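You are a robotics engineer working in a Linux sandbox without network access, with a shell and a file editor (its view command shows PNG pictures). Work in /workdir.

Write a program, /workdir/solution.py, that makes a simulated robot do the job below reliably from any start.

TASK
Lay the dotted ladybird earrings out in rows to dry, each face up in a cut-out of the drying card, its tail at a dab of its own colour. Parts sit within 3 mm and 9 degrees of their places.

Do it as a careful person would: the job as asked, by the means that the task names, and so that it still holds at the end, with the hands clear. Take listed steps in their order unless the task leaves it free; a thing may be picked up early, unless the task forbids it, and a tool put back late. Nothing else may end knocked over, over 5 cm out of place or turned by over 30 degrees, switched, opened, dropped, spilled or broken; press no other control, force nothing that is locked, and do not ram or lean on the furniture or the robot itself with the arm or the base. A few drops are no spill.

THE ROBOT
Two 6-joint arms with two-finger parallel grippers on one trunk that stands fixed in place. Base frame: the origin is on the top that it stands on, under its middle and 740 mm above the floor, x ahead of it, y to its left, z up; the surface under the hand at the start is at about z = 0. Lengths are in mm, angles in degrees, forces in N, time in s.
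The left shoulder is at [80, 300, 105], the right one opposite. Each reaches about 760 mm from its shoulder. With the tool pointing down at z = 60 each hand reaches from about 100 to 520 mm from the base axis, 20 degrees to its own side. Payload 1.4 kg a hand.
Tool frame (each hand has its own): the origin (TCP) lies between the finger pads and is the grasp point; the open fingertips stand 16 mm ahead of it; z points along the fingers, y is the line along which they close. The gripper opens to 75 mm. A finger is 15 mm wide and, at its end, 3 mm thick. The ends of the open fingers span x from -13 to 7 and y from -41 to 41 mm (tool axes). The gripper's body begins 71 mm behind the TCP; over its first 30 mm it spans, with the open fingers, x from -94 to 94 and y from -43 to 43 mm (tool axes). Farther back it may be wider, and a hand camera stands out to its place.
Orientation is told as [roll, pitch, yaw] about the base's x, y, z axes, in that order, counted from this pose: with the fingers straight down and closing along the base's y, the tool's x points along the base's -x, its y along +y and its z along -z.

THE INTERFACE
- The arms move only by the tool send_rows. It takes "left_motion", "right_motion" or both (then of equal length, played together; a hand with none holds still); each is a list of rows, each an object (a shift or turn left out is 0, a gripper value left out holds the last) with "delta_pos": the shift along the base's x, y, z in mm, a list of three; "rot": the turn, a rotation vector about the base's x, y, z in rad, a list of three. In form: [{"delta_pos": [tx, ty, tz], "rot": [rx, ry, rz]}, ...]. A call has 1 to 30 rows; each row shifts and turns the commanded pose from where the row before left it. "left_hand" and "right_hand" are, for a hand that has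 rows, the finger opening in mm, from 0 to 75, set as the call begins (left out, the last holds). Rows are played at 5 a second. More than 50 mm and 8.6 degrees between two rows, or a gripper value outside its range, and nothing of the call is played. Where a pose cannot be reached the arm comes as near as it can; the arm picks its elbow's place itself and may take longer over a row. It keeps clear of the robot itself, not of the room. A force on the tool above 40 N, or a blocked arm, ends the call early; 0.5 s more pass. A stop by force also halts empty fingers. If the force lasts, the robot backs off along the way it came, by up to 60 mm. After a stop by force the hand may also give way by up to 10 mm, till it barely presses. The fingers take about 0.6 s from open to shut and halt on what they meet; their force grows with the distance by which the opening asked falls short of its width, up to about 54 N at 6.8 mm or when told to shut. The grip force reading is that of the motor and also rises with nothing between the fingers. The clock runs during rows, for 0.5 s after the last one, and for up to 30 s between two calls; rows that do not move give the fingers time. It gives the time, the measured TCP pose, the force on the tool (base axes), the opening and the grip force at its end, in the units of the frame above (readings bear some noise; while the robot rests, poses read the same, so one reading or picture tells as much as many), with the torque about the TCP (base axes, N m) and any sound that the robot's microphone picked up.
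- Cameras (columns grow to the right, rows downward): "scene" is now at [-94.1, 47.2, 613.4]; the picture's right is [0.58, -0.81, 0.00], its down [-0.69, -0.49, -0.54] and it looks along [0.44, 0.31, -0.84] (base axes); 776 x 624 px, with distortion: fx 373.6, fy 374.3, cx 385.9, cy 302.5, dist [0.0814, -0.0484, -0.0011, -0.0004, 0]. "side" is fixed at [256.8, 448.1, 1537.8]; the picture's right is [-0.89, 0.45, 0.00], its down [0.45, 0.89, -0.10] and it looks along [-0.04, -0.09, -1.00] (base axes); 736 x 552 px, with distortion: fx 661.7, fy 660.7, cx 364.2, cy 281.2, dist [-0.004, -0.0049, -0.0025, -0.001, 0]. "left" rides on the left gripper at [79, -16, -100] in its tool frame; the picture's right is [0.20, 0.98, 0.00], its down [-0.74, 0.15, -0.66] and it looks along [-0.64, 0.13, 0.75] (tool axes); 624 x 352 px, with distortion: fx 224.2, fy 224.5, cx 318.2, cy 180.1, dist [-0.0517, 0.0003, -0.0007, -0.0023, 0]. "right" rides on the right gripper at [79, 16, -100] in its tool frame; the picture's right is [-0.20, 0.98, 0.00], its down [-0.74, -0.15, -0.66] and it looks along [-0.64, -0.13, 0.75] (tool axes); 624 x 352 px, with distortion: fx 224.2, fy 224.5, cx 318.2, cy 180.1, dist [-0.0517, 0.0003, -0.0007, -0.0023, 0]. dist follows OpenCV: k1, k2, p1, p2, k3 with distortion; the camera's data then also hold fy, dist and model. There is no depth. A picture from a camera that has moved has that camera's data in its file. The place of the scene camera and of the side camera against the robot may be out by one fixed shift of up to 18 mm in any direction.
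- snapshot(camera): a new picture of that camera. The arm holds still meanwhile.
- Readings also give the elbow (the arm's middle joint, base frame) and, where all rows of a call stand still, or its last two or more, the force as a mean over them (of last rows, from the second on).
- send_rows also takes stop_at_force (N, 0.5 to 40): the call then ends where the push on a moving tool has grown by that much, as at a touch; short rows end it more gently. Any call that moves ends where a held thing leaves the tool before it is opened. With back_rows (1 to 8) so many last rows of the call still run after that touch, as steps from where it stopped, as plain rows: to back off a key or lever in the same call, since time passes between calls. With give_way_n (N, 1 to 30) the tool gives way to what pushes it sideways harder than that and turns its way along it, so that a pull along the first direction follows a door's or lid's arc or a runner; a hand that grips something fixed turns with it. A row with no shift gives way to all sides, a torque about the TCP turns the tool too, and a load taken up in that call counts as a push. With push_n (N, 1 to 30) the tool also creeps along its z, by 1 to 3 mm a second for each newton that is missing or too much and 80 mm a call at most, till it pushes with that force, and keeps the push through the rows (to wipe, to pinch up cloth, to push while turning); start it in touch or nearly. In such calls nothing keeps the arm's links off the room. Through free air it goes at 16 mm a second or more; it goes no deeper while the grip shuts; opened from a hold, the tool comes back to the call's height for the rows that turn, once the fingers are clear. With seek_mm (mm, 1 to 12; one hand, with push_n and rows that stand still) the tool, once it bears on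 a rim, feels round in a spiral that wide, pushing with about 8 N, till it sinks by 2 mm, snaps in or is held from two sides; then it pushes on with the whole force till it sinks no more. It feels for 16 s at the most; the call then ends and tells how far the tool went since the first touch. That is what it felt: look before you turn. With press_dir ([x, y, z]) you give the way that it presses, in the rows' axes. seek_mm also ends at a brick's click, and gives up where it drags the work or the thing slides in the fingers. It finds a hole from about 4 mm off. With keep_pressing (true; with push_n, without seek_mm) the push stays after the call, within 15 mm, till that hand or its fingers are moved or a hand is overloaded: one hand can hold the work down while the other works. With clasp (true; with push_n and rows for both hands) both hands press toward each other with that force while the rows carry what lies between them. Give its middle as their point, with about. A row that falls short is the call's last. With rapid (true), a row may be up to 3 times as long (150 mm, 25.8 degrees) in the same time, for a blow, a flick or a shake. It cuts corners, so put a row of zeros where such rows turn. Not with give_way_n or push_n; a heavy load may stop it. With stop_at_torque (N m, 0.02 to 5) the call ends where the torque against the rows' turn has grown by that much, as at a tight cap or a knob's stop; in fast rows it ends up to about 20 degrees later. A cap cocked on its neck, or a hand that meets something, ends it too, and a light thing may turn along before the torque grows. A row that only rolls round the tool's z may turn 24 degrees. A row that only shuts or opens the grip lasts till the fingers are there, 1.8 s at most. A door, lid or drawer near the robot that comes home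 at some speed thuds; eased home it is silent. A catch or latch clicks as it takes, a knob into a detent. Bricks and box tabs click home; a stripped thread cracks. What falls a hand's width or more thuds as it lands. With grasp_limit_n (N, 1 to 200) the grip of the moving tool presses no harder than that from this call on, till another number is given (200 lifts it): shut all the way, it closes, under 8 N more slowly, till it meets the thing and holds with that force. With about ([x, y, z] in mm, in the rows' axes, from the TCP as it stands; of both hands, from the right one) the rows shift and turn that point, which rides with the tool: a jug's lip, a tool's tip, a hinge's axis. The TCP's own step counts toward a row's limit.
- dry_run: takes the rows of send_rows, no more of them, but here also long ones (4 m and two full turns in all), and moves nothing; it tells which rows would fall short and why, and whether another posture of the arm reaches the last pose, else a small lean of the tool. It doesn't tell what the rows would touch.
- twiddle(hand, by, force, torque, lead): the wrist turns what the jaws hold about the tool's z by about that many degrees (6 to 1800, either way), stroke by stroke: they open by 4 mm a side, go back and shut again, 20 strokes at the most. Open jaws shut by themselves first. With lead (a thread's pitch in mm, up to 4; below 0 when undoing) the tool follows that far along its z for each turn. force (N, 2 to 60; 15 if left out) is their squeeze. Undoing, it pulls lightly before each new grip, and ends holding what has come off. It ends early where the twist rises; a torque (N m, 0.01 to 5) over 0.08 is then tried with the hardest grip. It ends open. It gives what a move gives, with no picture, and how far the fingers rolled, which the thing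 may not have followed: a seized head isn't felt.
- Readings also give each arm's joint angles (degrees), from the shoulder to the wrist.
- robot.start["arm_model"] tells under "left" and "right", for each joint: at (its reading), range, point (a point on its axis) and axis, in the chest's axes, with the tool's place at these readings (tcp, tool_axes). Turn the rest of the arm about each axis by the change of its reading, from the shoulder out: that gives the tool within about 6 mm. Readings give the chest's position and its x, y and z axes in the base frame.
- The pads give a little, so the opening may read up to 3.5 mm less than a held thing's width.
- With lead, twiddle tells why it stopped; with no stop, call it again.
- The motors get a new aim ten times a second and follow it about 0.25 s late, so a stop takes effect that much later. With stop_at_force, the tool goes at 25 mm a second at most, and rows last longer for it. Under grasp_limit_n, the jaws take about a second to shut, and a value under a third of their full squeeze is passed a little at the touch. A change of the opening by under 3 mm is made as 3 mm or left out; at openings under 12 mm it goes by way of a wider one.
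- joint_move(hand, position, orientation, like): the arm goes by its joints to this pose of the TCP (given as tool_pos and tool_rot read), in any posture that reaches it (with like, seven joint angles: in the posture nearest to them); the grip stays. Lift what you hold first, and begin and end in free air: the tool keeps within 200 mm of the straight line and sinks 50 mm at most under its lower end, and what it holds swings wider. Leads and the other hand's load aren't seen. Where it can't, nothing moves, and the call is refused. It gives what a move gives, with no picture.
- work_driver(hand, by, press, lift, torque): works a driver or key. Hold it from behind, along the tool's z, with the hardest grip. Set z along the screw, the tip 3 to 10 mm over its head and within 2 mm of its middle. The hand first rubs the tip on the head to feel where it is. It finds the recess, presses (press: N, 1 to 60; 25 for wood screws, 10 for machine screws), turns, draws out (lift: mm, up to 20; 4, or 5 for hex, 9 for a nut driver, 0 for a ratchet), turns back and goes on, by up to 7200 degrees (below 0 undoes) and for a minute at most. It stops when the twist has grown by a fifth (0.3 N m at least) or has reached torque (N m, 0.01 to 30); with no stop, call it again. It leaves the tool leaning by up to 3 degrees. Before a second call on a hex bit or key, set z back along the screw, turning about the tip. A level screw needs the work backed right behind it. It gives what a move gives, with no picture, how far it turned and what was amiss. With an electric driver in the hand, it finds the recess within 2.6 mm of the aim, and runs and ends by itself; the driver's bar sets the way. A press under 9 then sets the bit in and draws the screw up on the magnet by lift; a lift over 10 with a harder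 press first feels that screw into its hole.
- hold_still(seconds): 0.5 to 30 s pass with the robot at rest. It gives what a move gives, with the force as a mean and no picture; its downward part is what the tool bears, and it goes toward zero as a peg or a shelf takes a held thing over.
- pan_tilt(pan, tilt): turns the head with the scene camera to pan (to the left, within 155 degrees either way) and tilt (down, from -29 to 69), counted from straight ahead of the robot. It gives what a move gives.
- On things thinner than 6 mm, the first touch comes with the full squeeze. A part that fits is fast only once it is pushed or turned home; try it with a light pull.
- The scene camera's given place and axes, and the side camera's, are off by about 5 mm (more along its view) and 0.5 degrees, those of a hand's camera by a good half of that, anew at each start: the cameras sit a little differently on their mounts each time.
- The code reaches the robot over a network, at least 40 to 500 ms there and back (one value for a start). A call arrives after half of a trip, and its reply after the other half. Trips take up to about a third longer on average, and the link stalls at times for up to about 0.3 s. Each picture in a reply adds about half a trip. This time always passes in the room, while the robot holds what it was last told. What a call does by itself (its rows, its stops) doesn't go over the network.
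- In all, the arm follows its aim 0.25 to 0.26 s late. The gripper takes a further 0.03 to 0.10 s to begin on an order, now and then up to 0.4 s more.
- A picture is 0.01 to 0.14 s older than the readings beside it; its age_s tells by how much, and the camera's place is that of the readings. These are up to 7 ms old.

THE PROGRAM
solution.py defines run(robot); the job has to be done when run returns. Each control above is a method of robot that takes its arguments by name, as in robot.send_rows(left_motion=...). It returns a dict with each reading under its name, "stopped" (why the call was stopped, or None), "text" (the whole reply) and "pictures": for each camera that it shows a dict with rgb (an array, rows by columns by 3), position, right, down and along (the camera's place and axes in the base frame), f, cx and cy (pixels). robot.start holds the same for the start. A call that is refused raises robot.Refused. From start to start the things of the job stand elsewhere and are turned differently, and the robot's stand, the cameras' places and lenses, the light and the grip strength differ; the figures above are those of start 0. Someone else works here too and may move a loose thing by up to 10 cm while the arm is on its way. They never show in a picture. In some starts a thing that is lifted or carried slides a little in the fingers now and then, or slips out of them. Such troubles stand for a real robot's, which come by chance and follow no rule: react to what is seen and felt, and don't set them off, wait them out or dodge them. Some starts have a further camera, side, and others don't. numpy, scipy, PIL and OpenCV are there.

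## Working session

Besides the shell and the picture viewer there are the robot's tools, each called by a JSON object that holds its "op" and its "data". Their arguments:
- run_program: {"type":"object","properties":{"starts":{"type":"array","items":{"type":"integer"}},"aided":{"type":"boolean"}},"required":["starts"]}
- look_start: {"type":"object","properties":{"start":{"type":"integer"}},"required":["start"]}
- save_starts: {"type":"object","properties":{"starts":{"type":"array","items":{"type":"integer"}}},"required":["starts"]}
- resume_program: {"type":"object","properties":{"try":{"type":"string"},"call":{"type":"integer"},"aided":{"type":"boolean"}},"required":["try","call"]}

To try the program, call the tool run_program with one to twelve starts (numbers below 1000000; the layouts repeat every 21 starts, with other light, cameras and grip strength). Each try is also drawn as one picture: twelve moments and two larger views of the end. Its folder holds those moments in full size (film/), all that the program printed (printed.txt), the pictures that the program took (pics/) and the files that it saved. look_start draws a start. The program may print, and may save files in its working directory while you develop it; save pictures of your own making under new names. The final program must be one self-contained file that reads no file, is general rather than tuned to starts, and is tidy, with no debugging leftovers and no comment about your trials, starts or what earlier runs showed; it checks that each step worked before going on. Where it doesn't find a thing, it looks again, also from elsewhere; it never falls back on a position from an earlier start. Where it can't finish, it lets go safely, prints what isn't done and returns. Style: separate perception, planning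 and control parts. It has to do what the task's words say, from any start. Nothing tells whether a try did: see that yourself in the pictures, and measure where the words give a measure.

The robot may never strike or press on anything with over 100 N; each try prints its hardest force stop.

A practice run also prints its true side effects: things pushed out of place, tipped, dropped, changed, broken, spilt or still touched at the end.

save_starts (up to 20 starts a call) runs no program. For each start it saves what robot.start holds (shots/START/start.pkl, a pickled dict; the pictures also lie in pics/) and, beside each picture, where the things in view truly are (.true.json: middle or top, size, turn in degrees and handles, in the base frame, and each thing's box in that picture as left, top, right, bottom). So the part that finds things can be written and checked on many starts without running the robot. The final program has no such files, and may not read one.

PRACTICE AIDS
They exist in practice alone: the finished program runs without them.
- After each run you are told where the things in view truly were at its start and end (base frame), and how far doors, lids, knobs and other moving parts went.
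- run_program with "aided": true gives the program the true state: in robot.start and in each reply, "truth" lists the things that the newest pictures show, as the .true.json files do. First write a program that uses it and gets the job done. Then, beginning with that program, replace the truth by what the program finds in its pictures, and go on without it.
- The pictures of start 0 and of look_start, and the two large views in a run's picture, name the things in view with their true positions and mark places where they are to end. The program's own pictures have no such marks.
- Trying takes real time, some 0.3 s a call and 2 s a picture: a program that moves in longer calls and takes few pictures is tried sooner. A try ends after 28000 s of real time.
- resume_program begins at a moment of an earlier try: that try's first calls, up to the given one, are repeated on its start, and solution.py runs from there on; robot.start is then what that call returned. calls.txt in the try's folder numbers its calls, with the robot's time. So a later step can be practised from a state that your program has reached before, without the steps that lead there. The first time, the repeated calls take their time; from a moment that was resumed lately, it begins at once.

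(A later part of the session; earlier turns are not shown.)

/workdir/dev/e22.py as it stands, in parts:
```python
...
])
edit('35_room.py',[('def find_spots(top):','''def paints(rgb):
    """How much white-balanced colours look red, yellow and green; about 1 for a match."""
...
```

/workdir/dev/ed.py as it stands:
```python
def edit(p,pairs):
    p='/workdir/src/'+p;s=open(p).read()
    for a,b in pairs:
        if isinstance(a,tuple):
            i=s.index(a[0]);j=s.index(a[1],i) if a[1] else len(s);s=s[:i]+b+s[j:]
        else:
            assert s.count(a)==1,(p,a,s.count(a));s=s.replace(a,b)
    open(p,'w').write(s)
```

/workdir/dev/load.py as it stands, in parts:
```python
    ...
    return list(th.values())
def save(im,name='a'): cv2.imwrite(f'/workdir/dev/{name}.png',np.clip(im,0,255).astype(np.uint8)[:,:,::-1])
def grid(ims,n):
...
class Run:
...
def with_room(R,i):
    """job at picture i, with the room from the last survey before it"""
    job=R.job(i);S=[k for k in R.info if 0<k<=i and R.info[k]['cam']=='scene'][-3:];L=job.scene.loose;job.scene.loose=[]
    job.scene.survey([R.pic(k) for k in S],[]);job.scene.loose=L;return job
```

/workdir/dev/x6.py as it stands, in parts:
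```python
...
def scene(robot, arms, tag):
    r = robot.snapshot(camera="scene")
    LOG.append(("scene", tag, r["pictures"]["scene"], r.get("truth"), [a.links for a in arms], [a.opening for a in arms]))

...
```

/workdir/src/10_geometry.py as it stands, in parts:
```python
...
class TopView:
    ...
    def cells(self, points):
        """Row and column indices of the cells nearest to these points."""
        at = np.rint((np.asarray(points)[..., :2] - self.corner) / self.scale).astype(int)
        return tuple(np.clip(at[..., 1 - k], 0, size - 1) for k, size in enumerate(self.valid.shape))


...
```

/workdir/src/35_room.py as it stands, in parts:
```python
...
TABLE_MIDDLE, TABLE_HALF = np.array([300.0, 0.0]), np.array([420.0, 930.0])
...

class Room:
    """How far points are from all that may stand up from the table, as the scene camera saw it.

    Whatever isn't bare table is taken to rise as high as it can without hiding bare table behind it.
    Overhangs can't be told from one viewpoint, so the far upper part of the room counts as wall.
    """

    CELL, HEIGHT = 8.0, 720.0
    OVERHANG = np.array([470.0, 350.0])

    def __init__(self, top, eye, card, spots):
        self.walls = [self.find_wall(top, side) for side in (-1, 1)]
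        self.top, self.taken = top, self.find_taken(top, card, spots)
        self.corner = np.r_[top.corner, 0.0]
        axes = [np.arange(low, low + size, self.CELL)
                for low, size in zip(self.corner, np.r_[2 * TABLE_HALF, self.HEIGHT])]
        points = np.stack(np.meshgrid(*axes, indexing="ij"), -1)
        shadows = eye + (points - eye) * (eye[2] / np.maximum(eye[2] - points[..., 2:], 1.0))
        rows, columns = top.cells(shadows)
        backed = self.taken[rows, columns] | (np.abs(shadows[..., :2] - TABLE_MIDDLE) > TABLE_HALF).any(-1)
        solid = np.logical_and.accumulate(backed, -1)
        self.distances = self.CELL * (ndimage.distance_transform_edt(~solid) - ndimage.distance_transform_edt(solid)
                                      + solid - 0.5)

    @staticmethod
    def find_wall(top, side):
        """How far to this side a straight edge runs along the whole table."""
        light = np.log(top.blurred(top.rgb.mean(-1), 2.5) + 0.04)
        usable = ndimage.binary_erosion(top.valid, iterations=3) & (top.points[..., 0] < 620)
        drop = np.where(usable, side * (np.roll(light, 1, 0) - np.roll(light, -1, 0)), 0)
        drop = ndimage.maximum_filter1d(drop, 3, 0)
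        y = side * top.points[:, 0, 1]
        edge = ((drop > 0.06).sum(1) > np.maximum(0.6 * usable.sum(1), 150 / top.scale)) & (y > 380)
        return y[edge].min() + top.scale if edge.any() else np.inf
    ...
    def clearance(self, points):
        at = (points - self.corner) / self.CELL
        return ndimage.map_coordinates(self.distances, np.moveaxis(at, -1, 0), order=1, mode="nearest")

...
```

{"op": "run_program", "data": {"starts": [53,43,45,46,48,49,52,56,57,60,61,62]}}

```text
start 53: the program ran to its end; ended at 1171 s after 697 calls; force stops 0; side effects: none; picture: runs/024_start53/film.png
truly, at the start (base frame, mm): drying card middle [275.0, 160.0, 6.0], turned -90.0 degrees; red ladybird earring middle [276.0, -53.0, 5.0], turned -146.0 degrees; red ladybird earring middle [30.0, -146.0, 5.0], turned -134.0 degrees; yellow ladybird earring middle [221.0, 418.0, 5.0], turned -175.0 degrees; yellow ladybird earring middle [164.0, 393.0, 5.0], turned 162.0 degrees; green ladybird earring middle [93.0, -31.0, 5.0], turned -126.0 degrees; green ladybird earring middle [180.0, 510.0, 5.0], turned 73.0 degrees; white ladybird earring middle [458.0, -64.0, 5.0], turned 74.0 degrees; white ladybird earring middle [373.0, 487.0, 5.0], turned 76.0 degrees; green ladybird earring middle [442.0, -185.0, 5.0], turned -66.0 degrees; green ladybird earring middle [127.0, 239.0, 5.0], turned 146.0 degrees; white ladybird earring middle [263.0, -178.0, 5.0], turned 98.0 degrees; white ladybird earring middle [321.0, 367.0, 5.0], turned 103.0 degrees; red ladybird earring middle [355.0, -149.0, 5.0], turned -44.0 degrees; red ladybird earring middle [359.0, -66.0, 5.0], turned -134.0 degrees; yellow ladybird earring middle [437.0, 259.0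, 5.0], turned 122.0 degrees
truly, at the end (base frame, mm): drying card middle [275.0, 160.0, 6.0], turned -90.0 degrees; red ladybird earring middle [245.0, 142.0, 13.0], turned -89.0 degrees; red ladybird earring middle [324.0, 287.0, 13.0], turned -89.0 degrees; yellow ladybird earring middle [245.0, 70.0, 13.0], turned -90.0 degrees; yellow ladybird earring middle [323.0, 178.0, 13.0], turned -90.0 degrees; green ladybird earring middle [245.0, 286.0, 13.0], turned -90.0 degrees; green ladybird earring middle [323.0, 142.0, 13.0], turned -89.0 degrees; white ladybird earring middle [323.0, 70.0, 13.0], turned -90.0 degrees; white ladybird earring middle [245.0, 214.0, 13.0], turned -90.0 degrees; green ladybird earring middle [323.0, 106.0, 13.0], turned -91.0 degrees; green ladybird earring middle [245.0, 250.0, 13.0], turned -90.0 degrees; white ladybird earring middle [323.0, 34.0, 13.0], turned -90.0 degrees; white ladybird earring middle [245.0, 178.0, 13.0], turned -91.0 degrees; red ladybird earring middle [245.0, 106.0, 13.0], turned -89.0 degrees; red ladybird earring middle [323.0, 250.0, 13.0], turned -90.0 degrees; yellow ladybird earring middle [245.0, 34.0, 13.0], turned -90.0 degrees
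All earrings lie in their cut-outs.
calls 697 pics 209 real 1103 s cpu 83 {'pick': 18, 'drag': 0, 'seat': 16, 'put_down': 2, 'empty_hand': 0, 'search': 1, 'calibrate': 2}

start 43: the program ran to its end; ended at 1672 s after 808 calls; force stops 0; side effects: none; picture: runs/024_start43/film.png
truly, at the start (base frame, mm): drying card middle [263.0, 59.0, 6.0], turned -92.0 degrees; red ladybird earring middle [272.0, -143.0, 5.0], turned -135.0 degrees; red ladybird earring middle [178.0, -210.0, 5.0], turned 154.0 degrees; yellow ladybird earring middle [234.0, 367.0, 5.0], turned 129.0 degrees; green ladybird earring middle [120.0, -165.0, 5.0], turned 34.0 degrees; green ladybird earring middle [267.0, 431.0, 5.0], turned -128.0 degrees; white ladybird earring middle [396.0, -2.0, 5.0], turned 89.0 degrees; white ladybird earring middle [408.0, 364.0, 5.0], turned 107.0 degrees; green ladybird earring middle [441.0, -201.0, 5.0], turned -93.0 degrees; green ladybird earring middle [166.0, 285.0, 5.0], turned 144.0 degrees; white ladybird earring middle [413.0, -148.0, 5.0], turned 165.0 degrees; white ladybird earring middle [376.0, 265.0, 5.0], turned -87.0 degrees; red ladybird earring middle [314.0, -228.0, 5.0], turned -70.0 degrees; red ladybird earring middle [336.0, -171.0, 5.0], turned 43.0 degrees; yellow ladybird earring middle [388.0, 204.0, 5.0], turned -18.0 degrees; yellow ladybird earring middle [294.0, 298.0, 5.0], turned -58.0 degrees
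truly, at the end (base frame, mm): drying card middle [263.0, 59.0, 6.0], turned -92.0 degrees; red ladybird earring middle [314.0, 184.0, 13.0], turned -91.0 degrees; red ladybird earring middle [313.0, 148.0, 13.0], turned -91.0 degrees; yellow ladybird earring middle [229.0, -65.0, 13.0], turned -92.0 degrees; yellow ladybird earring middle [230.0, -31.0, 13.0], turned -91.0 degrees; green ladybird earring middle [309.0, 4.0, 13.0], turned -92.0 degrees; green ladybird earring middle [236.0, 186.0, 13.0], turned -91.0 degrees; white ladybird earring middle [234.0, 113.0, 13.0], turned -92.0 degrees; white ladybird earring middle [309.0, -34.0, 13.0], turned -92.0 degrees; green ladybird earring middle [310.0, 39.0, 13.0], turned -93.0 degrees; green ladybird earring middle [234.0, 149.0, 13.0], turned -92.0 degrees; white ladybird earring middle [307.0, -69.0, 13.0], turned -91.0 degrees; white ladybird earring middle [233.0, 77.0, 13.0], turned -92.0 degrees; red ladybird earring middle [232.0, 42.0, 13.0], turned -92.0 degrees; red ladybird earring middle [232.0, 5.0, 13.0], turned -92.0 degrees; yellow ladybird earring middle [311.0, 75.0, 13.0], turned -91.0 degrees
All earrings lie in their cut-outs.
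calls 808 pics 245 real 1490 s cpu 98 {'pick': 19, 'drag': 0, 'seat': 18, 'put_down': 3, 'empty_hand': 1, 'search': 0, 'calibrate': 2}

start 45: the program ran to its end; ended at 1538 s after 739 calls; force stops 0; side effects: none; picture: runs/024_start45/film.png
truly, at the start (base frame, mm): drying card middle [275.0, 160.0, 6.0], turned -90.0 degrees; red ladybird earring middle [263.0, -49.0, 5.0], turned -156.0 degrees; red ladybird earring middle [114.0, -178.0, 5.0], turned 77.0 degrees; yellow ladybird earring middle [405.0, 547.0, 5.0], turned 51.0 degrees; yellow ladybird earring middle [-10.0, 353.0, 5.0], turned -24.0 degrees; green ladybird earring middle [120.0, 115.0, 5.0], turned -148.0 degrees; green ladybird earring middle [231.0, 464.0, 5.0], turned 52.0 degrees; white ladybird earring middle [420.0, -45.0, 5.0], turned -32.0 degrees; white ladybird earring middle [352.0, 437.0, 5.0], turned -2.0 degrees; green ladybird earring middle [411.0, -109.0, 5.0], turned 121.0 degrees; green ladybird earring middle [132.0, 249.0, 5.0], turned 142.0 degrees; white ladybird earring middle [325.0, -164.0, 5.0], turned -13.0 degrees; white ladybird earring middle [423.0, 294.0, 5.0], turned -58.0 degrees; red ladybird earring middle [188.0, -168.0, 5.0], turned 124.0 degrees; red ladybird earring middle [319.0, -56.0, 5.0], turned -136.0 degrees; yellow ladybird earring middle [412.0, 368.0, 5.0], turned -73.0 degrees
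truly, at the end (base frame, mm): drying card middle [275.0, 160.0, 6.0], turned -90.0 degrees; red ladybird earring middle [245.0, 142.0, 13.0], turned -90.0 degrees; red ladybird earring middle [323.0, 250.0, 13.0], turned -90.0 degrees; yellow ladybird earring middle [324.0, 178.0, 13.0], turned -90.0 degrees; yellow ladybird earring middle [245.0, 70.0, 13.0], turned -90.0 degrees; green ladybird earring middle [245.0, 250.0, 13.0], turned -90.0 degrees; green ladybird earring middle [323.0, 142.0, 13.0], turned -90.0 degrees; white ladybird earring middle [323.0, 70.0, 13.0], turned -89.0 degrees; white ladybird earring middle [245.0, 213.0, 13.0], turned -89.0 degrees; green ladybird earring middle [323.0, 106.0, 13.0], turned -89.0 degrees; green ladybird earring middle [244.0, 286.0, 13.0], turned -90.0 degrees; white ladybird earring middle [323.0, 34.0, 13.0], turned -90.0 degrees; white ladybird earring middle [245.0, 178.0, 13.0], turned -90.0 degrees; red ladybird earring middle [244.0, 106.0, 13.0], turned -91.0 degrees; red ladybird earring middle [323.0, 286.0, 13.0], turned -90.0 degrees; yellow ladybird earring middle [323.0, 214.0, 13.0], turned -89.0 degrees
All earrings lie in their cut-outs.
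calls 739 pics 207 real 1345 s cpu 74 {'pick': 24, 'drag': 1, 'seat': 16, 'put_down': 6, 'empty_hand': 2, 'search': 0, 'calibrate': 1}

start 46: the program ran to its end; ended at 1399 s after 839 calls; force stops 0; side effects: none; picture: runs/024_start46/film.png
truly, at the start (base frame, mm): drying card middle [242.0, 78.0, 6.0], turned 2.0 degrees; red ladybird earring middle [335.0, -57.0, 5.0], turned 175.0 degrees; red ladybird earring middle [68.0, -132.0, 5.0], turned -112.0 degrees; yellow ladybird earring middle [341.0, 392.0, 5.0], turned -149.0 degrees; green ladybird earring middle [158.0, -71.0, 5.0], turned 166.0 degrees; green ladybird earring middle [270.0, 394.0, 5.0], turned -85.0 degrees; white ladybird earring middle [442.0, 15.0, 5.0], turned -171.0 degrees; white ladybird earring middle [410.0, 456.0, 5.0], turned -76.0 degrees; green ladybird earring middle [439.0, -160.0, 5.0], turned -140.0 degrees; green ladybird earring middle [296.0, 207.0, 5.0], turned 34.0 degrees; white ladybird earring middle [257.0, -155.0, 5.0], turned 5.0 degrees; white ladybird earring middle [231.0, 205.0, 5.0], turned -60.0 degrees; red ladybird earring middle [242.0, -229.0, 5.0], turned -63.0 degrees; red ladybird earring middle [361.0, -126.0, 5.0], turned 96.0 degrees; yellow ladybird earring middle [447.0, 285.0, 5.0], turned -99.0 degrees; yellow ladybird earring middle [225.0, 277.0, 5.0], turned -29.0 degrees
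truly, at the end (base frame, mm): drying card middle [242.0, 78.0, 6.0], turned 2.0 degrees; red ladybird earring middle [151.0, 124.0, 13.0], turned 1.0 degrees; red ladybird earring middle [115.0, 123.0, 13.0], turned 1.0 degrees; yellow ladybird earring middle [223.0, 126.0, 13.0], turned 1.0 degrees; yellow ladybird earring middle [369.0, 51.0, 13.0], turned 2.0 degrees; green ladybird earring middle [118.0, 44.0, 13.0], turned 1.0 degrees; green ladybird earring middle [295.0, 128.0, 13.0], turned 0.0 degrees; white ladybird earring middle [367.0, 130.0, 13.0], turned 1.0 degrees; white ladybird earring middle [331.0, 129.0, 13.0], turned 4.0 degrees; green ladybird earring middle [154.0, 46.0, 13.0], turned 0.0 degrees; green ladybird earring middle [259.0, 126.0, 13.0], turned 1.0 degrees; white ladybird earring middle [190.0, 46.0, 13.0], turned 1.0 degrees; white ladybird earring middle [225.0, 47.0, 13.0], turned 2.0 degrees; red ladybird earring middle [297.0, 49.0, 13.0], turned 1.0 degrees; red ladybird earring middle [261.0, 48.0, 13.0], turned 3.0 degrees; yellow ladybird earring middle [333.0, 51.0, 13.0], turned 1.0 degrees
All earrings lie in their cut-outs.
calls 839 pics 249 real 1344 s cpu 99 {'pick': 20, 'drag': 0, 'seat': 16, 'put_down': 4, 'empty_hand': 10, 'search': 1, 'calibrate': 2}

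start 48: the program ran to its end; ended at 1523 s after 910 calls; force stops 0; side effects: none; picture: runs/024_start48/film.png
truly, at the start (base frame, mm): drying card middle [245.0, 2.0, 6.0], turned 12.0 degrees; red ladybird earring middle [204.0, -182.0, 5.0], turned 77.0 degrees; yellow ladybird earring middle [387.0, 355.0, 5.0], turned 13.0 degrees; yellow ladybird earring middle [338.0, 246.0, 5.0], turned -99.0 degrees; green ladybird earring middle [265.0, -217.0, 5.0], turned 149.0 degrees; green ladybird earring middle [260.0, 280.0, 5.0], turned -166.0 degrees; white ladybird earring middle [442.0, -237.0, 5.0], turned 81.0 degrees; white ladybird earring middle [455.0, 322.0, 5.0], turned -60.0 degrees; green ladybird earring middle [527.0, -301.0, 5.0], turned 60.0 degrees; green ladybird earring middle [154.0, 189.0, 5.0], turned -169.0 degrees; white ladybird earring middle [340.0, -317.0, 5.0], turned 5.0 degrees; white ladybird earring middle [352.0, 169.0, 5.0], turned 13.0 degrees; red ladybird earring middle [231.0, -303.0, 5.0], turned 174.0 degrees; red ladybird earring middle [367.0, -197.0, 5.0], turned -87.0 degrees; yellow ladybird earring middle [438.0, 166.0, 5.0], turned -36.0 degrees; yellow ladybird earring middle [239.0, 229.0, 5.0], turned 93.0 degrees
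truly, at the end (base frame, mm): drying card middle [245.0, 2.0, 6.0], turned 12.0 degrees; red ladybird earring middle [112.0, 23.0, 13.0], turned 12.0 degrees; red ladybird earring middle [304.0, -17.0, 13.0], turned 13.0 degrees; yellow ladybird earring middle [340.0, -9.0, 13.0], turned 12.0 degrees; yellow ladybird earring middle [217.0, 45.0, 13.0], turned 12.0 degrees; green ladybird earring middle [163.0, -46.0, 13.0], turned 12.0 degrees; green ladybird earring middle [253.0, 53.0, 13.0], turned 12.0 degrees; white ladybird earring middle [234.0, -31.0, 13.0], turned 12.0 degrees; white ladybird earring middle [358.0, 76.0, 13.0], turned 12.0 degrees; green ladybird earring middle [128.0, -54.0, 13.0], turned 12.0 degrees; green ladybird earring middle [288.0, 60.0, 13.0], turned 12.0 degrees; white ladybird earring middle [198.0, -39.0, 13.0], turned 13.0 degrees; white ladybird earring middle [323.0, 68.0, 13.0], turned 12.0 degrees; red ladybird earring middle [269.0, -24.0, 13.0], turned 12.0 degrees; red ladybird earring middle [147.0, 30.0, 13.0], turned 12.0 degrees; yellow ladybird earring middle [376.0, -1.0, 13.0], turned 12.0 degrees
All earrings lie in their cut-outs.
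calls 910 pics 261 real 1437 s cpu 99 {'pick': 24, 'drag': 0, 'seat': 16, 'put_down': 8, 'empty_hand': 0, 'search': 1, 'calibrate': 2}

start 49: the program ran to its end; ended at 954 s after 614 calls; force stops 0; side effects: none; picture: runs/024_start49/film.png
truly, at the start (base frame, mm): drying card middle [261.0, 342.0, 6.0], turned -90.0 degrees; red ladybird earring middle [293.0, 141.0, 5.0], turned -120.0 degrees; red ladybird earring middle [127.0, 219.0, 5.0], turned -77.0 degrees; yellow ladybird earring middle [354.0, 682.0, 5.0], turned -107.0 degrees; yellow ladybird earring middle [157.0, 606.0, 5.0], turned 170.0 degrees; green ladybird earring middle [89.0, 110.0, 5.0], turned -25.0 degrees; green ladybird earring middle [277.0, 634.0, 5.0], turned 29.0 degrees; white ladybird earring middle [389.0, 149.0, 5.0], turned 1.0 degrees; white ladybird earring middle [430.0, 581.0, 5.0], turned -93.0 degrees; green ladybird earring middle [449.0, 39.0, 5.0], turned 95.0 degrees; green ladybird earring middle [21.0, 433.0, 5.0], turned -5.0 degrees; white ladybird earring middle [393.0, 34.0, 5.0], turned 172.0 degrees; white ladybird earring middle [355.0, 556.0, 5.0], turned -63.0 degrees; red ladybird earring middle [165.0, 107.0, 5.0], turned 139.0 degrees; red ladybird earring middle [435.0, 130.0, 5.0], turned -158.0 degrees; yellow ladybird earring middle [425.0, 454.0, 5.0], turned 178.0 degrees
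truly, at the end (base frame, mm): drying card middle [261.0, 342.0, 6.0], turned -90.0 degrees; red ladybird earring middle [232.0, 288.0, 13.0], turned -90.0 degrees; red ladybird earring middle [309.0, 432.0, 13.0], turned -92.0 degrees; yellow ladybird earring middle [308.0, 397.0, 13.0], turned -89.0 degrees; yellow ladybird earring middle [232.0, 216.0, 13.0], turned -91.0 degrees; green ladybird earring middle [230.0, 468.0, 13.0], turned -90.0 degrees; green ladybird earring middle [308.0, 325.0, 13.0], turned -89.0 degrees; white ladybird earring middle [231.0, 396.0, 13.0], turned -90.0 degrees; white ladybird earring middle [231.0, 360.0, 13.0], turned -90.0 degrees; green ladybird earring middle [310.0, 289.0, 13.0], turned -90.0 degrees; green ladybird earring middle [231.0, 432.0, 13.0], turned -90.0 degrees; white ladybird earring middle [310.0, 217.0, 13.0], turned -90.0 degrees; white ladybird earring middle [309.0, 252.0, 13.0], turned -90.0 degrees; red ladybird earring middle [309.0, 468.0, 13.0], turned -91.0 degrees; red ladybird earring middle [231.0, 325.0, 13.0], turned -88.0 degrees; yellow ladybird earring middle [310.0, 360.0, 13.0], turned -90.0 degrees
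All earrings lie in their cut-outs.
calls 614 pics 185 real 920 s cpu 56 {'pick': 18, 'drag': 1, 'seat': 16, 'put_down': 2, 'empty_hand': 0, 'search': 0, 'calibrate': 1}

start 52: the program ran to its end; ended at 1321 s after 697 calls; force stops 0; side effects: none; picture: runs/024_start52/film.png
truly, at the start (base frame, mm): drying card middle [225.0, 410.0, 6.0], turned -90.0 degrees; red ladybird earring middle [254.0, 199.0, 5.0], turned -130.0 degrees; red ladybird earring middle [74.0, 87.0, 5.0], turned 156.0 degrees; yellow ladybird earring middle [215.0, 756.0, 5.0], turned -22.0 degrees; yellow ladybird earring middle [88.0, 620.0, 5.0], turned -106.0 degrees; green ladybird earring middle [129.0, 173.0, 5.0], turned -162.0 degrees; green ladybird earring middle [283.0, 682.0, 5.0], turned -124.0 degrees; white ladybird earring middle [361.0, 294.0, 5.0], turned 4.0 degrees; white ladybird earring middle [389.0, 656.0, 5.0], turned -158.0 degrees; green ladybird earring middle [356.0, 84.0, 5.0], turned -71.0 degrees; green ladybird earring middle [15.0, 446.0, 5.0], turned 113.0 degrees; white ladybird earring middle [176.0, 188.0, 5.0], turned -12.0 degrees; white ladybird earring middle [281.0, 610.0, 5.0], turned -58.0 degrees; red ladybird earring middle [227.0, 103.0, 5.0], turned 63.0 degrees; red ladybird earring middle [326.0, 144.0, 5.0], turned 166.0 degrees; yellow ladybird earring middle [357.0, 544.0, 5.0], turned 21.0 degrees
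truly, at the end (base frame, mm): drying card middle [225.0, 410.0, 6.0], turned -90.0 degrees; red ladybird earring middle [273.0, 536.0, 13.0], turned -90.0 degrees; red ladybird earring middle [273.0, 500.0, 13.0], turned -93.0 degrees; yellow ladybird earring middle [194.0, 320.0, 13.0], turned -91.0 degrees; yellow ladybird earring middle [273.0, 428.0, 13.0], turned -90.0 degrees; green ladybird earring middle [195.0, 536.0, 13.0], turned -90.0 degrees; green ladybird earring middle [272.0, 357.0, 13.0], turned -90.0 degrees; white ladybird earring middle [195.0, 464.0, 13.0], turned -90.0 degrees; white ladybird earring middle [273.0, 320.0, 13.0], turned -90.0 degrees; green ladybird earring middle [273.0, 391.0, 13.0], turned -92.0 degrees; green ladybird earring middle [195.0, 500.0, 13.0], turned -90.0 degrees; white ladybird earring middle [195.0, 428.0, 13.0], turned -89.0 degrees; white ladybird earring middle [273.0, 284.0, 13.0], turned -90.0 degrees; red ladybird earring middle [195.0, 392.0, 13.0], turned -90.0 degrees; red ladybird earring middle [195.0, 356.0, 13.0], turned -91.0 degrees; yellow ladybird earring middle [273.0, 464.0, 13.0], turned -93.0 degrees
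All earrings lie in their cut-outs.
calls 697 pics 196 real 1260 s cpu 75 {'pick': 20, 'drag': 2, 'seat': 20, 'put_down': 4, 'empty_hand': 2, 'search': 0, 'calibrate': 1}

start 56: the program ran to its end; ended at 1021 s after 660 calls; force stops 0; side effects: none; picture: runs/024_start56/film.png
truly, at the start (base frame, mm): drying card middle [270.0, 351.0, 6.0], turned -90.0 degrees; red ladybird earring middle [275.0, 141.0, 5.0], turned -153.0 degrees; red ladybird earring middle [24.0, 157.0, 5.0], turned -141.0 degrees; yellow ladybird earring middle [198.0, 769.0, 5.0], turned -142.0 degrees; yellow ladybird earring middle [145.0, 623.0, 5.0], turned 153.0 degrees; green ladybird earring middle [104.0, 176.0, 5.0], turned 79.0 degrees; green ladybird earring middle [293.0, 696.0, 5.0], turned -106.0 degrees; white ladybird earring middle [449.0, 129.0, 5.0], turned -68.0 degrees; white ladybird earring middle [510.0, 705.0, 5.0], turned -70.0 degrees; green ladybird earring middle [413.0, 21.0, 5.0], turned -118.0 degrees; green ladybird earring middle [68.0, 476.0, 5.0], turned -144.0 degrees; white ladybird earring middle [446.0, 84.0, 5.0], turned -94.0 degrees; white ladybird earring middle [231.0, 565.0, 5.0], turned -156.0 degrees; red ladybird earring middle [281.0, 43.0, 5.0], turned 154.0 degrees; red ladybird earring middle [358.0, 156.0, 5.0], turned -123.0 degrees; yellow ladybird earring middle [378.0, 599.0, 5.0], turned -148.0 degrees
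truly, at the end (base frame, mm): drying card middle [270.0, 351.0, 6.0], turned -90.0 degrees; red ladybird earring middle [240.0, 298.0, 13.0], turned -90.0 degrees; red ladybird earring middle [240.0, 334.0, 13.0], turned -90.0 degrees; yellow ladybird earring middle [317.0, 405.0, 13.0], turned -90.0 degrees; yellow ladybird earring middle [239.0, 226.0, 13.0], turned -90.0 degrees; green ladybird earring middle [240.0, 478.0, 13.0], turned -90.0 degrees; green ladybird earring middle [318.0, 333.0, 13.0], turned -90.0 degrees; white ladybird earring middle [317.0, 262.0, 13.0], turned -90.0 degrees; white ladybird earring middle [240.0, 369.0, 13.0], turned -90.0 degrees; green ladybird earring middle [318.0, 298.0, 13.0], turned -90.0 degrees; green ladybird earring middle [240.0, 442.0, 13.0], turned -90.0 degrees; white ladybird earring middle [318.0, 226.0, 13.0], turned -90.0 degrees; white ladybird earring middle [240.0, 406.0, 13.0], turned -89.0 degrees; red ladybird earring middle [318.0, 478.0, 13.0], turned -90.0 degrees; red ladybird earring middle [318.0, 442.0, 13.0], turned -90.0 degrees; yellow ladybird earring middle [318.0, 370.0, 13.0], turned -90.0 degrees
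All earrings lie in their cut-outs.
calls 660 pics 193 real 952 s cpu 65 {'pick': 20, 'drag': 0, 'seat': 18, 'put_down': 4, 'empty_hand': 1, 'search': 0, 'calibrate': 1}

start 57: the program did not end by itself; ended at 424 s after 256 calls; force stops 0; side effects: none; picture: runs/024_start57/film.png
truly, at the start (base frame, mm): drying card middle [261.0, -48.0, 6.0], turned -90.0 degrees; red ladybird earring middle [395.0, -128.0, 5.0], turned -111.0 degrees; red ladybird earring middle [258.0, -254.0, 5.0], turned -127.0 degrees; yellow ladybird earring middle [340.0, 256.0, 5.0], turned -130.0 degrees; yellow ladybird earring middle [169.0, 320.0, 5.0], turned -61.0 degrees; green ladybird earring middle [156.0, -342.0, 5.0], turned -75.0 degrees; green ladybird earring middle [293.0, 331.0, 5.0], turned 150.0 degrees; white ladybird earring middle [412.0, -201.0, 5.0], turned -8.0 degrees; white ladybird earring middle [445.0, 325.0, 5.0], turned 137.0 degrees; green ladybird earring middle [347.0, -317.0, 5.0], turned -6.0 degrees; green ladybird earring middle [141.0, 76.0, 5.0], turned -156.0 degrees; white ladybird earring middle [402.0, -337.0, 5.0], turned -106.0 degrees; white ladybird earring middle [385.0, 207.0, 5.0], turned -89.0 degrees; red ladybird earring middle [238.0, -339.0, 5.0], turned -70.0 degrees; red ladybird earring middle [345.0, -260.0, 5.0], turned -121.0 degrees; yellow ladybird earring middle [445.0, 93.0, 5.0], turned -174.0 degrees
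truly, at the end (base frame, mm): drying card middle [261.0, -48.0, 6.0], turned -90.0 degrees; red ladybird earring middle [310.0, 78.0, 13.0], turned -90.0 degrees; red ladybird earring middle [230.0, -65.0, 13.0], turned -90.0 degrees; yellow ladybird earring middle [340.0, 256.0, 5.0], turned -130.0 degrees; yellow ladybird earring middle [169.0, 320.0, 5.0], turned -61.0 degrees; green ladybird earring middle [156.0, -342.0, 5.0], turned -75.0 degrees; green ladybird earring middle [293.0, 331.0, 5.0], turned 150.0 degrees; white ladybird earring middle [412.0, -201.0, 5.0], turned -8.0 degrees; white ladybird earring middle [445.0, 325.0, 5.0], turned 137.0 degrees; green ladybird earring middle [347.0, -317.0, 5.0], turned -6.0 degrees; green ladybird earring middle [141.0, 76.0, 5.0], turned -156.0 degrees; white ladybird earring middle [402.0, -337.0, 5.0], turned -106.0 degrees; white ladybird earring middle [385.0, 207.0, 5.0], turned -89.0 degrees; red ladybird earring middle [230.0, -101.0, 13.0], turned -91.0 degrees; red ladybird earring middle [310.0, 42.0, 13.0], turned -90.0 degrees; yellow ladybird earring middle [229.0, -137.0, 13.0], turned -91.0 degrees

start 60: the program did not end by itself; ended at 755 s after 500 calls; force stops 0; side effects: none; picture: runs/024_start60/film.png
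truly, at the start (base frame, mm): drying card middle [332.0, -28.0, 6.0], turned -87.0 degrees; red ladybird earring middle [275.0, -233.0, 5.0], turned 90.0 degrees; red ladybird earring middle [224.0, -278.0, 5.0], turned 127.0 degrees; yellow ladybird earring middle [329.0, 283.0, 5.0], turned 29.0 degrees; yellow ladybird earring middle [225.0, 233.0, 5.0], turned -168.0 degrees; green ladybird earring middle [175.0, -204.0, 5.0], turned -167.0 degrees; green ladybird earring middle [326.0, 227.0, 5.0], turned -95.0 degrees; white ladybird earring middle [422.0, -231.0, 5.0], turned -56.0 degrees; white ladybird earring middle [439.0, 288.0, 5.0], turned -142.0 degrees; green ladybird earring middle [444.0, -372.0, 5.0], turned 67.0 degrees; green ladybird earring middle [112.0, 105.0, 5.0], turned 4.0 degrees; white ladybird earring middle [414.0, -280.0, 5.0], turned -87.0 degrees; white ladybird earring middle [390.0, 167.0, 5.0], turned 77.0 degrees; red ladybird earring middle [378.0, -346.0, 5.0], turned -69.0 degrees; red ladybird earring middle [346.0, -240.0, 5.0], turned 86.0 degrees; yellow ladybird earring middle [465.0, 223.0, 5.0], turned 29.0 degrees
truly, at the end (base frame, mm): drying card middle [332.0, -28.0, 6.0], turned -87.0 degrees; red ladybird earring middle [305.0, -83.0, 13.0], turned -87.0 degrees; red ladybird earring middle [303.0, -47.0, 13.0], turned -87.0 degrees; yellow ladybird earring middle [306.0, -119.0, 13.0], turned -88.0 degrees; yellow ladybird earring middle [377.0, 29.0, 13.0], turned -87.0 degrees; green ladybird earring middle [175.0, -204.0, 5.0], turned -167.0 degrees; green ladybird earring middle [296.0, 97.0, 13.0], turned -87.0 degrees; white ladybird earring middle [422.0, -231.0, 5.0], turned -56.0 degrees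; white ladybird earring middle [439.0, 288.0, 5.0], turned -142.0 degrees; green ladybird earring middle [444.0, -372.0, 5.0], turned 67.0 degrees; green ladybird earring middle [297.0, 60.0, 13.0], turned -88.0 degrees; white ladybird earring middle [414.0, -280.0, 5.0], turned -87.0 degrees; white ladybird earring middle [463.0, 134.0, 5.0], turned 73.0 degrees; red ladybird earring middle [373.0, 99.0, 13.0], turned -88.0 degrees; red ladybird earring middle [376.0, 65.0, 13.0], turned -86.0 degrees; yellow ladybird earring middle [379.0, -7.0, 13.0], turned -88.0 degrees

start 61: the program ran to its end; ended at 1745 s after 852 calls; force stops 0; side effects: none; picture: runs/024_start61/film.png
truly, at the start (base frame, mm): drying card middle [241.0, -42.0, 6.0], turned -101.0 degrees; red ladybird earring middle [265.0, -275.0, 5.0], turned -141.0 degrees; yellow ladybird earring middle [264.0, 365.0, 5.0], turned 34.0 degrees; yellow ladybird earring middle [182.0, 266.0, 5.0], turned 83.0 degrees; green ladybird earring middle [52.0, -145.0, 5.0], turned 122.0 degrees; green ladybird earring middle [306.0, 290.0, 5.0], turned -103.0 degrees; white ladybird earring middle [423.0, -232.0, 5.0], turned -1.0 degrees; white ladybird earring middle [388.0, 280.0, 5.0], turned 126.0 degrees; green ladybird earring middle [496.0, -282.0, 5.0], turned 37.0 degrees; green ladybird earring middle [78.0, 52.0, 5.0], turned -146.0 degrees; white ladybird earring middle [355.0, -324.0, 5.0], turned 103.0 degrees; white ladybird earring middle [405.0, 125.0, 5.0], turned -78.0 degrees; red ladybird earring middle [278.0, -348.0, 5.0], turned -162.0 degrees; red ladybird earring middle [368.0, -254.0, 5.0], turned -69.0 degrees; yellow ladybird earring middle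 [378.0, 178.0, 5.0], turned -119.0 degrees; yellow ladybird earring middle [193.0, 181.0, 5.0], turned -75.0 degrees
truly, at the end (base frame, mm): drying card middle [241.0, -42.0, 6.0], turned -101.0 degrees; red ladybird earring middle [201.0, -89.0, 13.0], turned -101.0 degrees; red ladybird earring middle [311.0, 73.0, 13.0], turned -100.0 degrees; yellow ladybird earring middle [188.0, -161.0, 13.0], turned -101.0 degrees; yellow ladybird earring middle [292.0, -32.0, 13.0], turned -101.0 degrees; green ladybird earring middle [285.0, -69.0, 13.0], turned -101.0 degrees; green ladybird earring middle [234.0, 88.0, 13.0], turned -100.0 degrees; white ladybird earring middle [265.0, -175.0, 13.0], turned -100.0 degrees; white ladybird earring middle [272.0, -139.0, 13.0], turned -100.0 degrees; green ladybird earring middle [229.0, 52.0, 13.0], turned -100.0 degrees; green ladybird earring middle [279.0, -104.0, 13.0], turned -99.0 degrees; white ladybird earring middle [215.0, -19.0, 13.0], turned -101.0 degrees; white ladybird earring middle [221.0, 16.0, 13.0], turned -100.0 degrees; red ladybird earring middle [208.0, -55.0, 13.0], turned -100.0 degrees; red ladybird earring middle [304.0, 38.0, 13.0], turned -102.0 degrees; yellow ladybird earring middle [298.0, 2.0, 13.0], turned -100.0 degrees
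All earrings lie in their cut-outs.
calls 852 pics 251 real 1546 s cpu 97 {'pick': 20, 'drag': 2, 'seat': 18, 'put_down': 4, 'empty_hand': 1, 'search': 1, 'calibrate': 2}

start 62: the program ran to its end; ended at 1226 s after 745 calls; force stops 0; side effects: none; picture: runs/024_start62/film.png
truly, at the start (base frame, mm): drying card middle [239.0, -47.0, 6.0], turned 137.0 degrees; red ladybird earring middle [272.0, -282.0, 5.0], turned -129.0 degrees; red ladybird earring middle [179.0, -313.0, 5.0], turned -8.0 degrees; yellow ladybird earring middle [477.0, 189.0, 5.0], turned -91.0 degrees; yellow ladybird earring middle [53.0, 160.0, 5.0], turned -125.0 degrees; green ladybird earring middle [207.0, -249.0, 5.0], turned -127.0 degrees; green ladybird earring middle [230.0, 313.0, 5.0], turned -68.0 degrees; white ladybird earring middle [408.0, -269.0, 5.0], turned -56.0 degrees; white ladybird earring middle [395.0, 356.0, 5.0], turned 80.0 degrees; green ladybird earring middle [411.0, -314.0, 5.0], turned 87.0 degrees; green ladybird earring middle [208.0, 187.0, 5.0], turned 162.0 degrees; white ladybird earring middle [439.0, -368.0, 5.0], turned 9.0 degrees; white ladybird earring middle [379.0, 247.0, 5.0], turned -124.0 degrees; red ladybird earring middle [279.0, -343.0, 5.0], turned 154.0 degrees; red ladybird earring middle [335.0, -272.0, 5.0], turned -139.0 degrees; yellow ladybird earring middle [292.0, 240.0, 5.0], turned -76.0 degrees
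truly, at the end (base frame, mm): drying card middle [239.0, -47.0, 6.0], turned 137.0 degrees; red ladybird earring middle [247.0, -13.0, 13.0], turned 137.0 degrees; red ladybird earring middle [271.0, -144.0, 13.0], turned 137.0 degrees; yellow ladybird earring middle [246.0, -119.0, 13.0], turned 138.0 degrees; yellow ladybird earring middle [168.0, 62.0, 13.0], turned 137.0 degrees; green ladybird earring middle [325.0, -87.0, 13.0], turned 137.0 degrees; green ladybird earring middle [166.0, -45.0, 13.0], turned 137.0 degrees; white ladybird earring middle [141.0, -20.0, 13.0], turned 137.0 degrees; white ladybird earring middle [298.0, -61.0, 13.0], turned 137.0 degrees; green ladybird earring middle [352.0, -111.0, 13.0], turned 137.0 degrees; green ladybird earring middle [193.0, -70.0, 13.0], turned 137.0 degrees; white ladybird earring middle [114.0, 6.0, 13.0], turned 138.0 degrees; white ladybird earring middle [272.0, -38.0, 13.0], turned 136.0 degrees; red ladybird earring middle [297.0, -168.0, 13.0], turned 137.0 degrees; red ladybird earring middle [221.0, 12.0, 13.0], turned 137.0 degrees; yellow ladybird earring middle [194.0, 37.0, 13.0], turned 136.0 degrees
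All earrings lie in their cut-outs.
calls 745 pics 231 real 1163 s cpu 80 {'pick': 19, 'drag': 1, 'seat': 16, 'put_down': 3, 'empty_hand': 0, 'search': 0, 'calibrate': 2}
```

```bash
cd /workdir; for s in 57 60; do echo == $s; ls runs/024_start$s; cat runs/024_start$s/printed.txt | tail -20; tail -5 runs/024_start$s/calls.txt | cut -c1-300; tail -12 runs/024_start$s/trace.txt | cut -c1-250; ls -la --time-style=full-iso runs/024_start$s/trace.txt runs/024_start$s/calls.txt; ls -la --time-style=full-iso runs/024_start$s/pics | tail -2; done; free -m; df -h /workdir /tmp
```

```text
== 57
calls.txt
film
film.png
pics
printed.txt
solution.py
trace.txt
252 419.9 s snapshot
253 421.8 s pan_tilt
254 422.0 s snapshot
255 423.9 s pan_tilt
256 424.2 s snapshot
 221 p 64   369s   inspect yellow(218 -259 0 72°) h1
 224 p 65   373s    find_earring -> True yellow(218 -259 0 72°)c h1 0.2s
 224 p 65   373s   transfer -> T[right g(-0,-0) cost 0.1 slot 14 spot False] 0.1s
 227 p 66   379s   find_earring -> True yellow(219 -259 0 72°)c h1 0.2s
 227 p 66   379s   pick right yellow(219 -259 0 72°) h2 (0 0 16 180°)
 229 p 66   383s    settle 0 [-1.17  0.25 -1.46  0.34  0.51 -0.14] [-1.17  0.25 -1.46  0.34  0.51 -0.14]
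 235 p 68   391s   seat right yellow(219 -259 0 72°) h2 14
 243 p 71   401s    settle 1 [-0.7   0.5   0.39 -0.07  0.23  0.  ] [-0.11 -0.02  0.19 -0.27  0.05 -0.28]
 246 p 72   407s    is_seated -> True slot 14 par 0.00 0.00 [[ 0.6  -0.1  13.24  0.18]]
 246 p 72   407s   inspect yellow(322 258 0 0°) h0
 246 p 72   407s    survey
 250 p 72   417s     look_round
-rw-r--r-- 1 agent agent 5297 1970-01-01 00:00:00.000000000 +0000 runs/024_start57/calls.txt
-rw-r--r-- 1 agent agent 5854 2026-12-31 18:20:25.279772684 +0000 runs/024_start57/trace.txt
-rw-r--r-- 1 agent agent    275 1970-01-01 00:00:00.000000000 +0000 293_scene.json
-rw-r--r-- 1 agent agent 653377 1970-01-01 00:00:00.000000000 +0000 293_scene.png
== 60
calls.txt
film
film.png
pics
printed.txt
solution.py
trace.txt
496 750.9 s snapshot
497 752.7 s pan_tilt
498 752.9 s snapshot
499 754.7 s pan_tilt
500 754.9 s snapshot
 461 p152   699s   inspect green(308 222 0 0°) h0
 464 p153   703s    find_earring -> True green(303 220 0 -4°)c h0 0.2s
 464 p153   703s   transfer -> T[left g(-0,-0) cost 0.5 slot 8 spot False] 0.1s
 467 p154   709s   find_earring -> True green(304 221 0 -5°)c h0 0.2s
 467 p154   709s   pick left green(304 221 0 -5°) h1 (0 0 16 180°)
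 469 p154   713s    settle 0 [-0.05  0.83 -1.56  0.28  0.12 -0.04] [-0.05  0.83 -1.56  0.28  0.12 -0.04]
 475 p156   721s   seat left green(304 221 0 -5°) h1 8
 487 p161   733s    settle 3 [-1.54 -1.5   2.65 -0.22  0.07 -0.23] [ 0.23  0.12  0.7   0.6  -0.22  0.34]
 490 p162   738s    is_seated -> True slot 8 par 0.00 0.00 [[ 0.59  0.12 13.68 -0.06]]
 490 p162   738s   inspect green(165 -200 0 0°) h0
 490 p162   738s    survey
 494 p162   748s     look_round
-rw-r--r-- 1 agent agent 10515 1970-01-01 00:00:00.000000000 +0000 runs/024_start60/calls.txt
-rw-r--r-- 1 agent agent  9580 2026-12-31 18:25:43.755784324 +0000 runs/024_start60/trace.txt
-rw-r--r-- 1 agent agent    277 1970-01-01 00:00:00.000000000 +0000 547_scene.json
-rw-r--r-- 1 agent agent 659959 1970-01-01 00:00:00.000000000 +0000 547_scene.png
               total        used        free      shared  buff/cache   available
Mem:            3984         325        3706          13         152        3659
Swap:              0           0           0
Filesystem      Size  Used Avail Use% Mounted on
/dev/vda        252G  9.4G   72G  12% /
/dev/vda        252G  9.4G   72G  12% /
```

View /workdir/runs/024_start57/film.png

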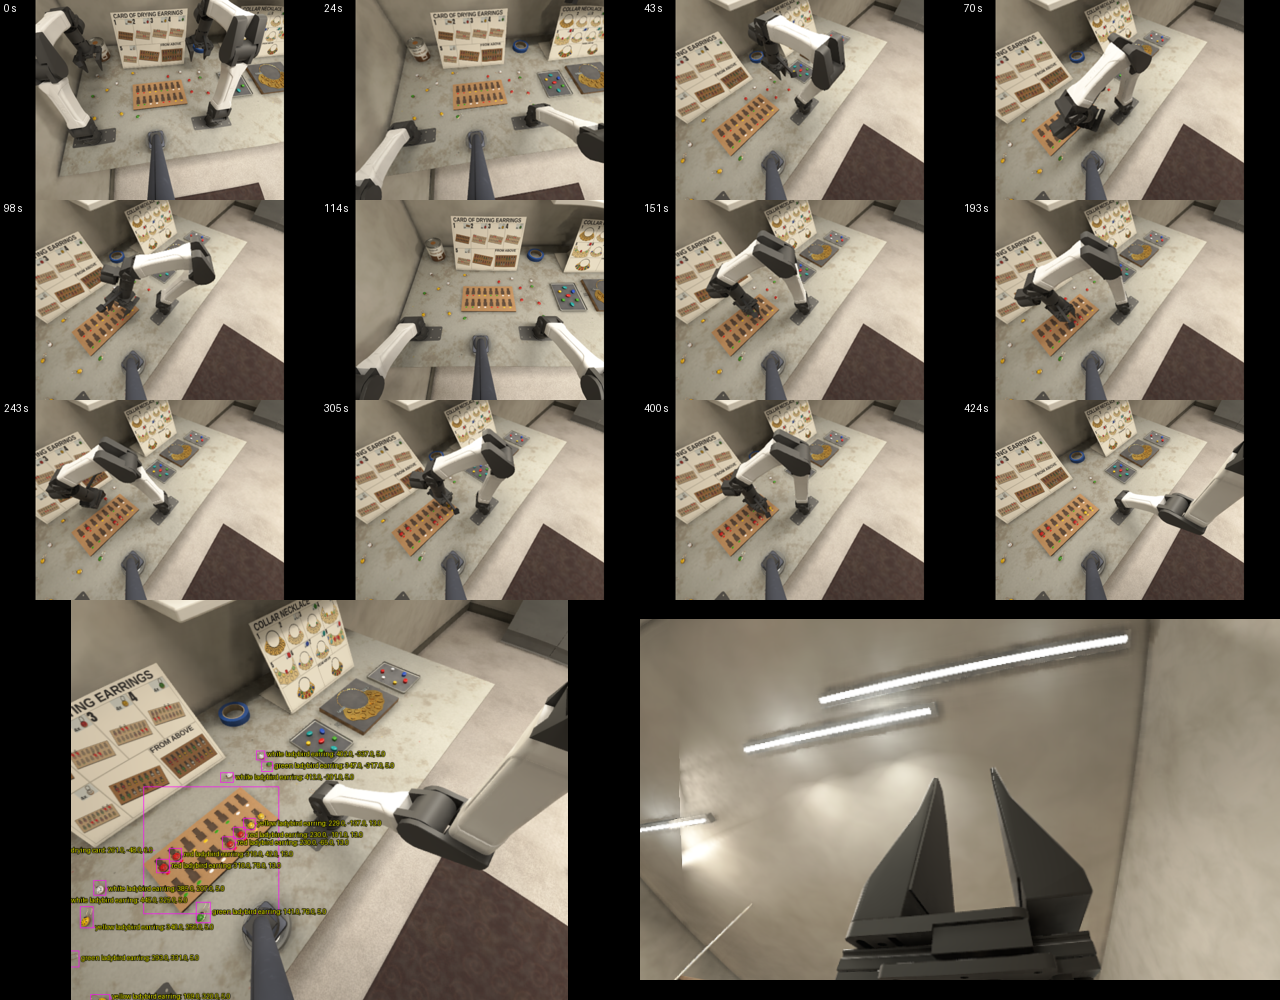

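```bash
cd /workdir; cat > dev/m2.py <<'EOF'
exec(open('/workdir/dev/load.py').read())
import tracemalloc
out=[]
for n in ('024_start49','024_start61','024_start62'):
    R=Run(n); tracemalloc.start(); t=time.time(); j=with_room(R,20); print(time.time()-t, tracemalloc.get_traced_memory()[1]>>20); tracemalloc.stop()
    P=np.random.default_rng(0).uniform((-150,-950,-10),(750,950,750),(20000,3)); out.append(j.scene.room.clearance(P))
if sys.argv[1]=='old': np.save('/tmp/room_old.npy',out)
else: print(np.abs(np.load('/tmp/room_old.npy')-out).max(1))
EOF
python3 dev/m2.py old; cat > dev/p8.py <<'EOF'
import sys; sys.path.insert(0,'/workdir/dev')
from ed import edit
edit('35_room.py',[
('''class Room:
''','''def distances_from(solid):
    """For each cell of a stack of layers, the distance in cells from the nearest solid one."""
    level = np.array([cv2.distanceTransform(np.uint8(~layer), cv2.DIST_L2, cv2.DIST_MASK_PRECISE).clip(0, 1e4) ** 2
                      for layer in solid])
    heights = np.arange(len(solid), dtype=np.float32)[:, None, None]
    return np.sqrt([(level + (heights - height) ** 2).min(0) for height in heights])


class Room:
'''),
(('''        axes = [np.arange(low, low + size''','''    @staticmethod
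    def find_wall'''),
'''        floor = top.corner + self.CELL * np.dstack(np.indices(np.ceil(2 * TABLE_HALF / self.CELL).astype(int)))

        def backed(height):
            shadows = eye[:2] + (floor - eye[:2]) * eye[2] / max(eye[2] - height, 1.0)
            return self.taken[top.cells(shadows)] | (np.abs(shadows - TABLE_MIDDLE) > TABLE_HALF).any(-1)

        solid = np.logical_and.accumulate([backed(height) for height in np.arange(0, self.HEIGHT, self.CELL)])
        self.distances = self.CELL * np.moveaxis(distances_from(solid) - distances_from(~solid) + solid - 0.5, 0, -1)

'''),
])
EOF
python3 dev/p8.py; python3 dev/m2.py new; timeout 400 python3 dev/m1.py
```

```text
1.960115909576416 286
1.5421779155731201 286
1.4446661472320557 286
1.4583587646484375 74
1.3953087329864502 74
1.262120008468628 74
[0. 0. 0.]
after import 101 107
after log 103
All earrings lie in their cut-outs.
{'balance': 5, 'find_card': 45, 'survey': 68, 'card_views': 22, 'route': 22, 'sight_card': 40, 'view': 12, 'find_earring': 19, 'transfer': 30, 'track_card': 1, 'is_seated': 13} 200 247
```

```bash
cd /workdir; for s in 53 43 45 46 48 49 52 56 57 60 61 62; do echo "== $s"; grep "! \|REPLY\|SOUND\|False" runs/024_start$s/trace.txt | grep -v "spot False" | grep -v "find_earring -> False" | cut -c1-170; done
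```

```text
== 53
== 43
 635 p191  1284s    ! seat Setback('the earring has slid in the fingers')
== 45
 171 p 51   347s   REPLY dry_run left hand would fall short: row 28, 29 (row 28: the arm would meet the robot's body; short by 6.0 mm and 2.0 degrees; another posture of 
 268 p 75   535s    ! pick Setback("the fingers didn't close on the earring")
 705 p197  1468s   is_seated -> False slot 13 par 0.62 0.90 [[ 0.57  0.06 13.31  0.31]]
== 46
 382 p114   610s    ! inspect Unreachable('there is no safe view of that place')
 382 p114   610s    ! inspect Unreachable('there is no safe view of that place')
 382 p114   610s    ! inspect Unreachable('there is no safe view of that place')
 382 p114   610s    ! inspect Unreachable('there is no safe view of that place')
 382 p114   610s    ! inspect Unreachable('there is no safe view of that place')
 382 p114   610s    ! inspect Unreachable('there is no safe view of that place')
 382 p114   610s    ! inspect Unreachable('there is no safe view of that place')
 382 p114   610s    ! inspect Unreachable('there is no safe view of that place')
 382 p114   610s    ! inspect Unreachable('there is no safe view of that place')
 382 p114   610s    ! inspect Unreachable('there is no safe view of that place')
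 781 p233  1288s   is_seated -> False slot 5 par 0.19 0.28 [[ 0.56 -0.27 13.67 -1.08]]
== 48
== 49
== 52
  88 p 25   179s    is_seated -> False slot 1 par 0.00 0.00 []
 349 p 99   610s    ! seat Setback('the earring has slid in the fingers')
 539 p156   983s    ! seat Setback('the earring has slid in the fingers')
== 56
 360 p107   543s    ! seat Setback("the earring doesn't come to its cut-out")
== 57
== 60
== 61
 362 p104   698s    ! seat Setback('the earring has slid in the fingers')
== 62
```

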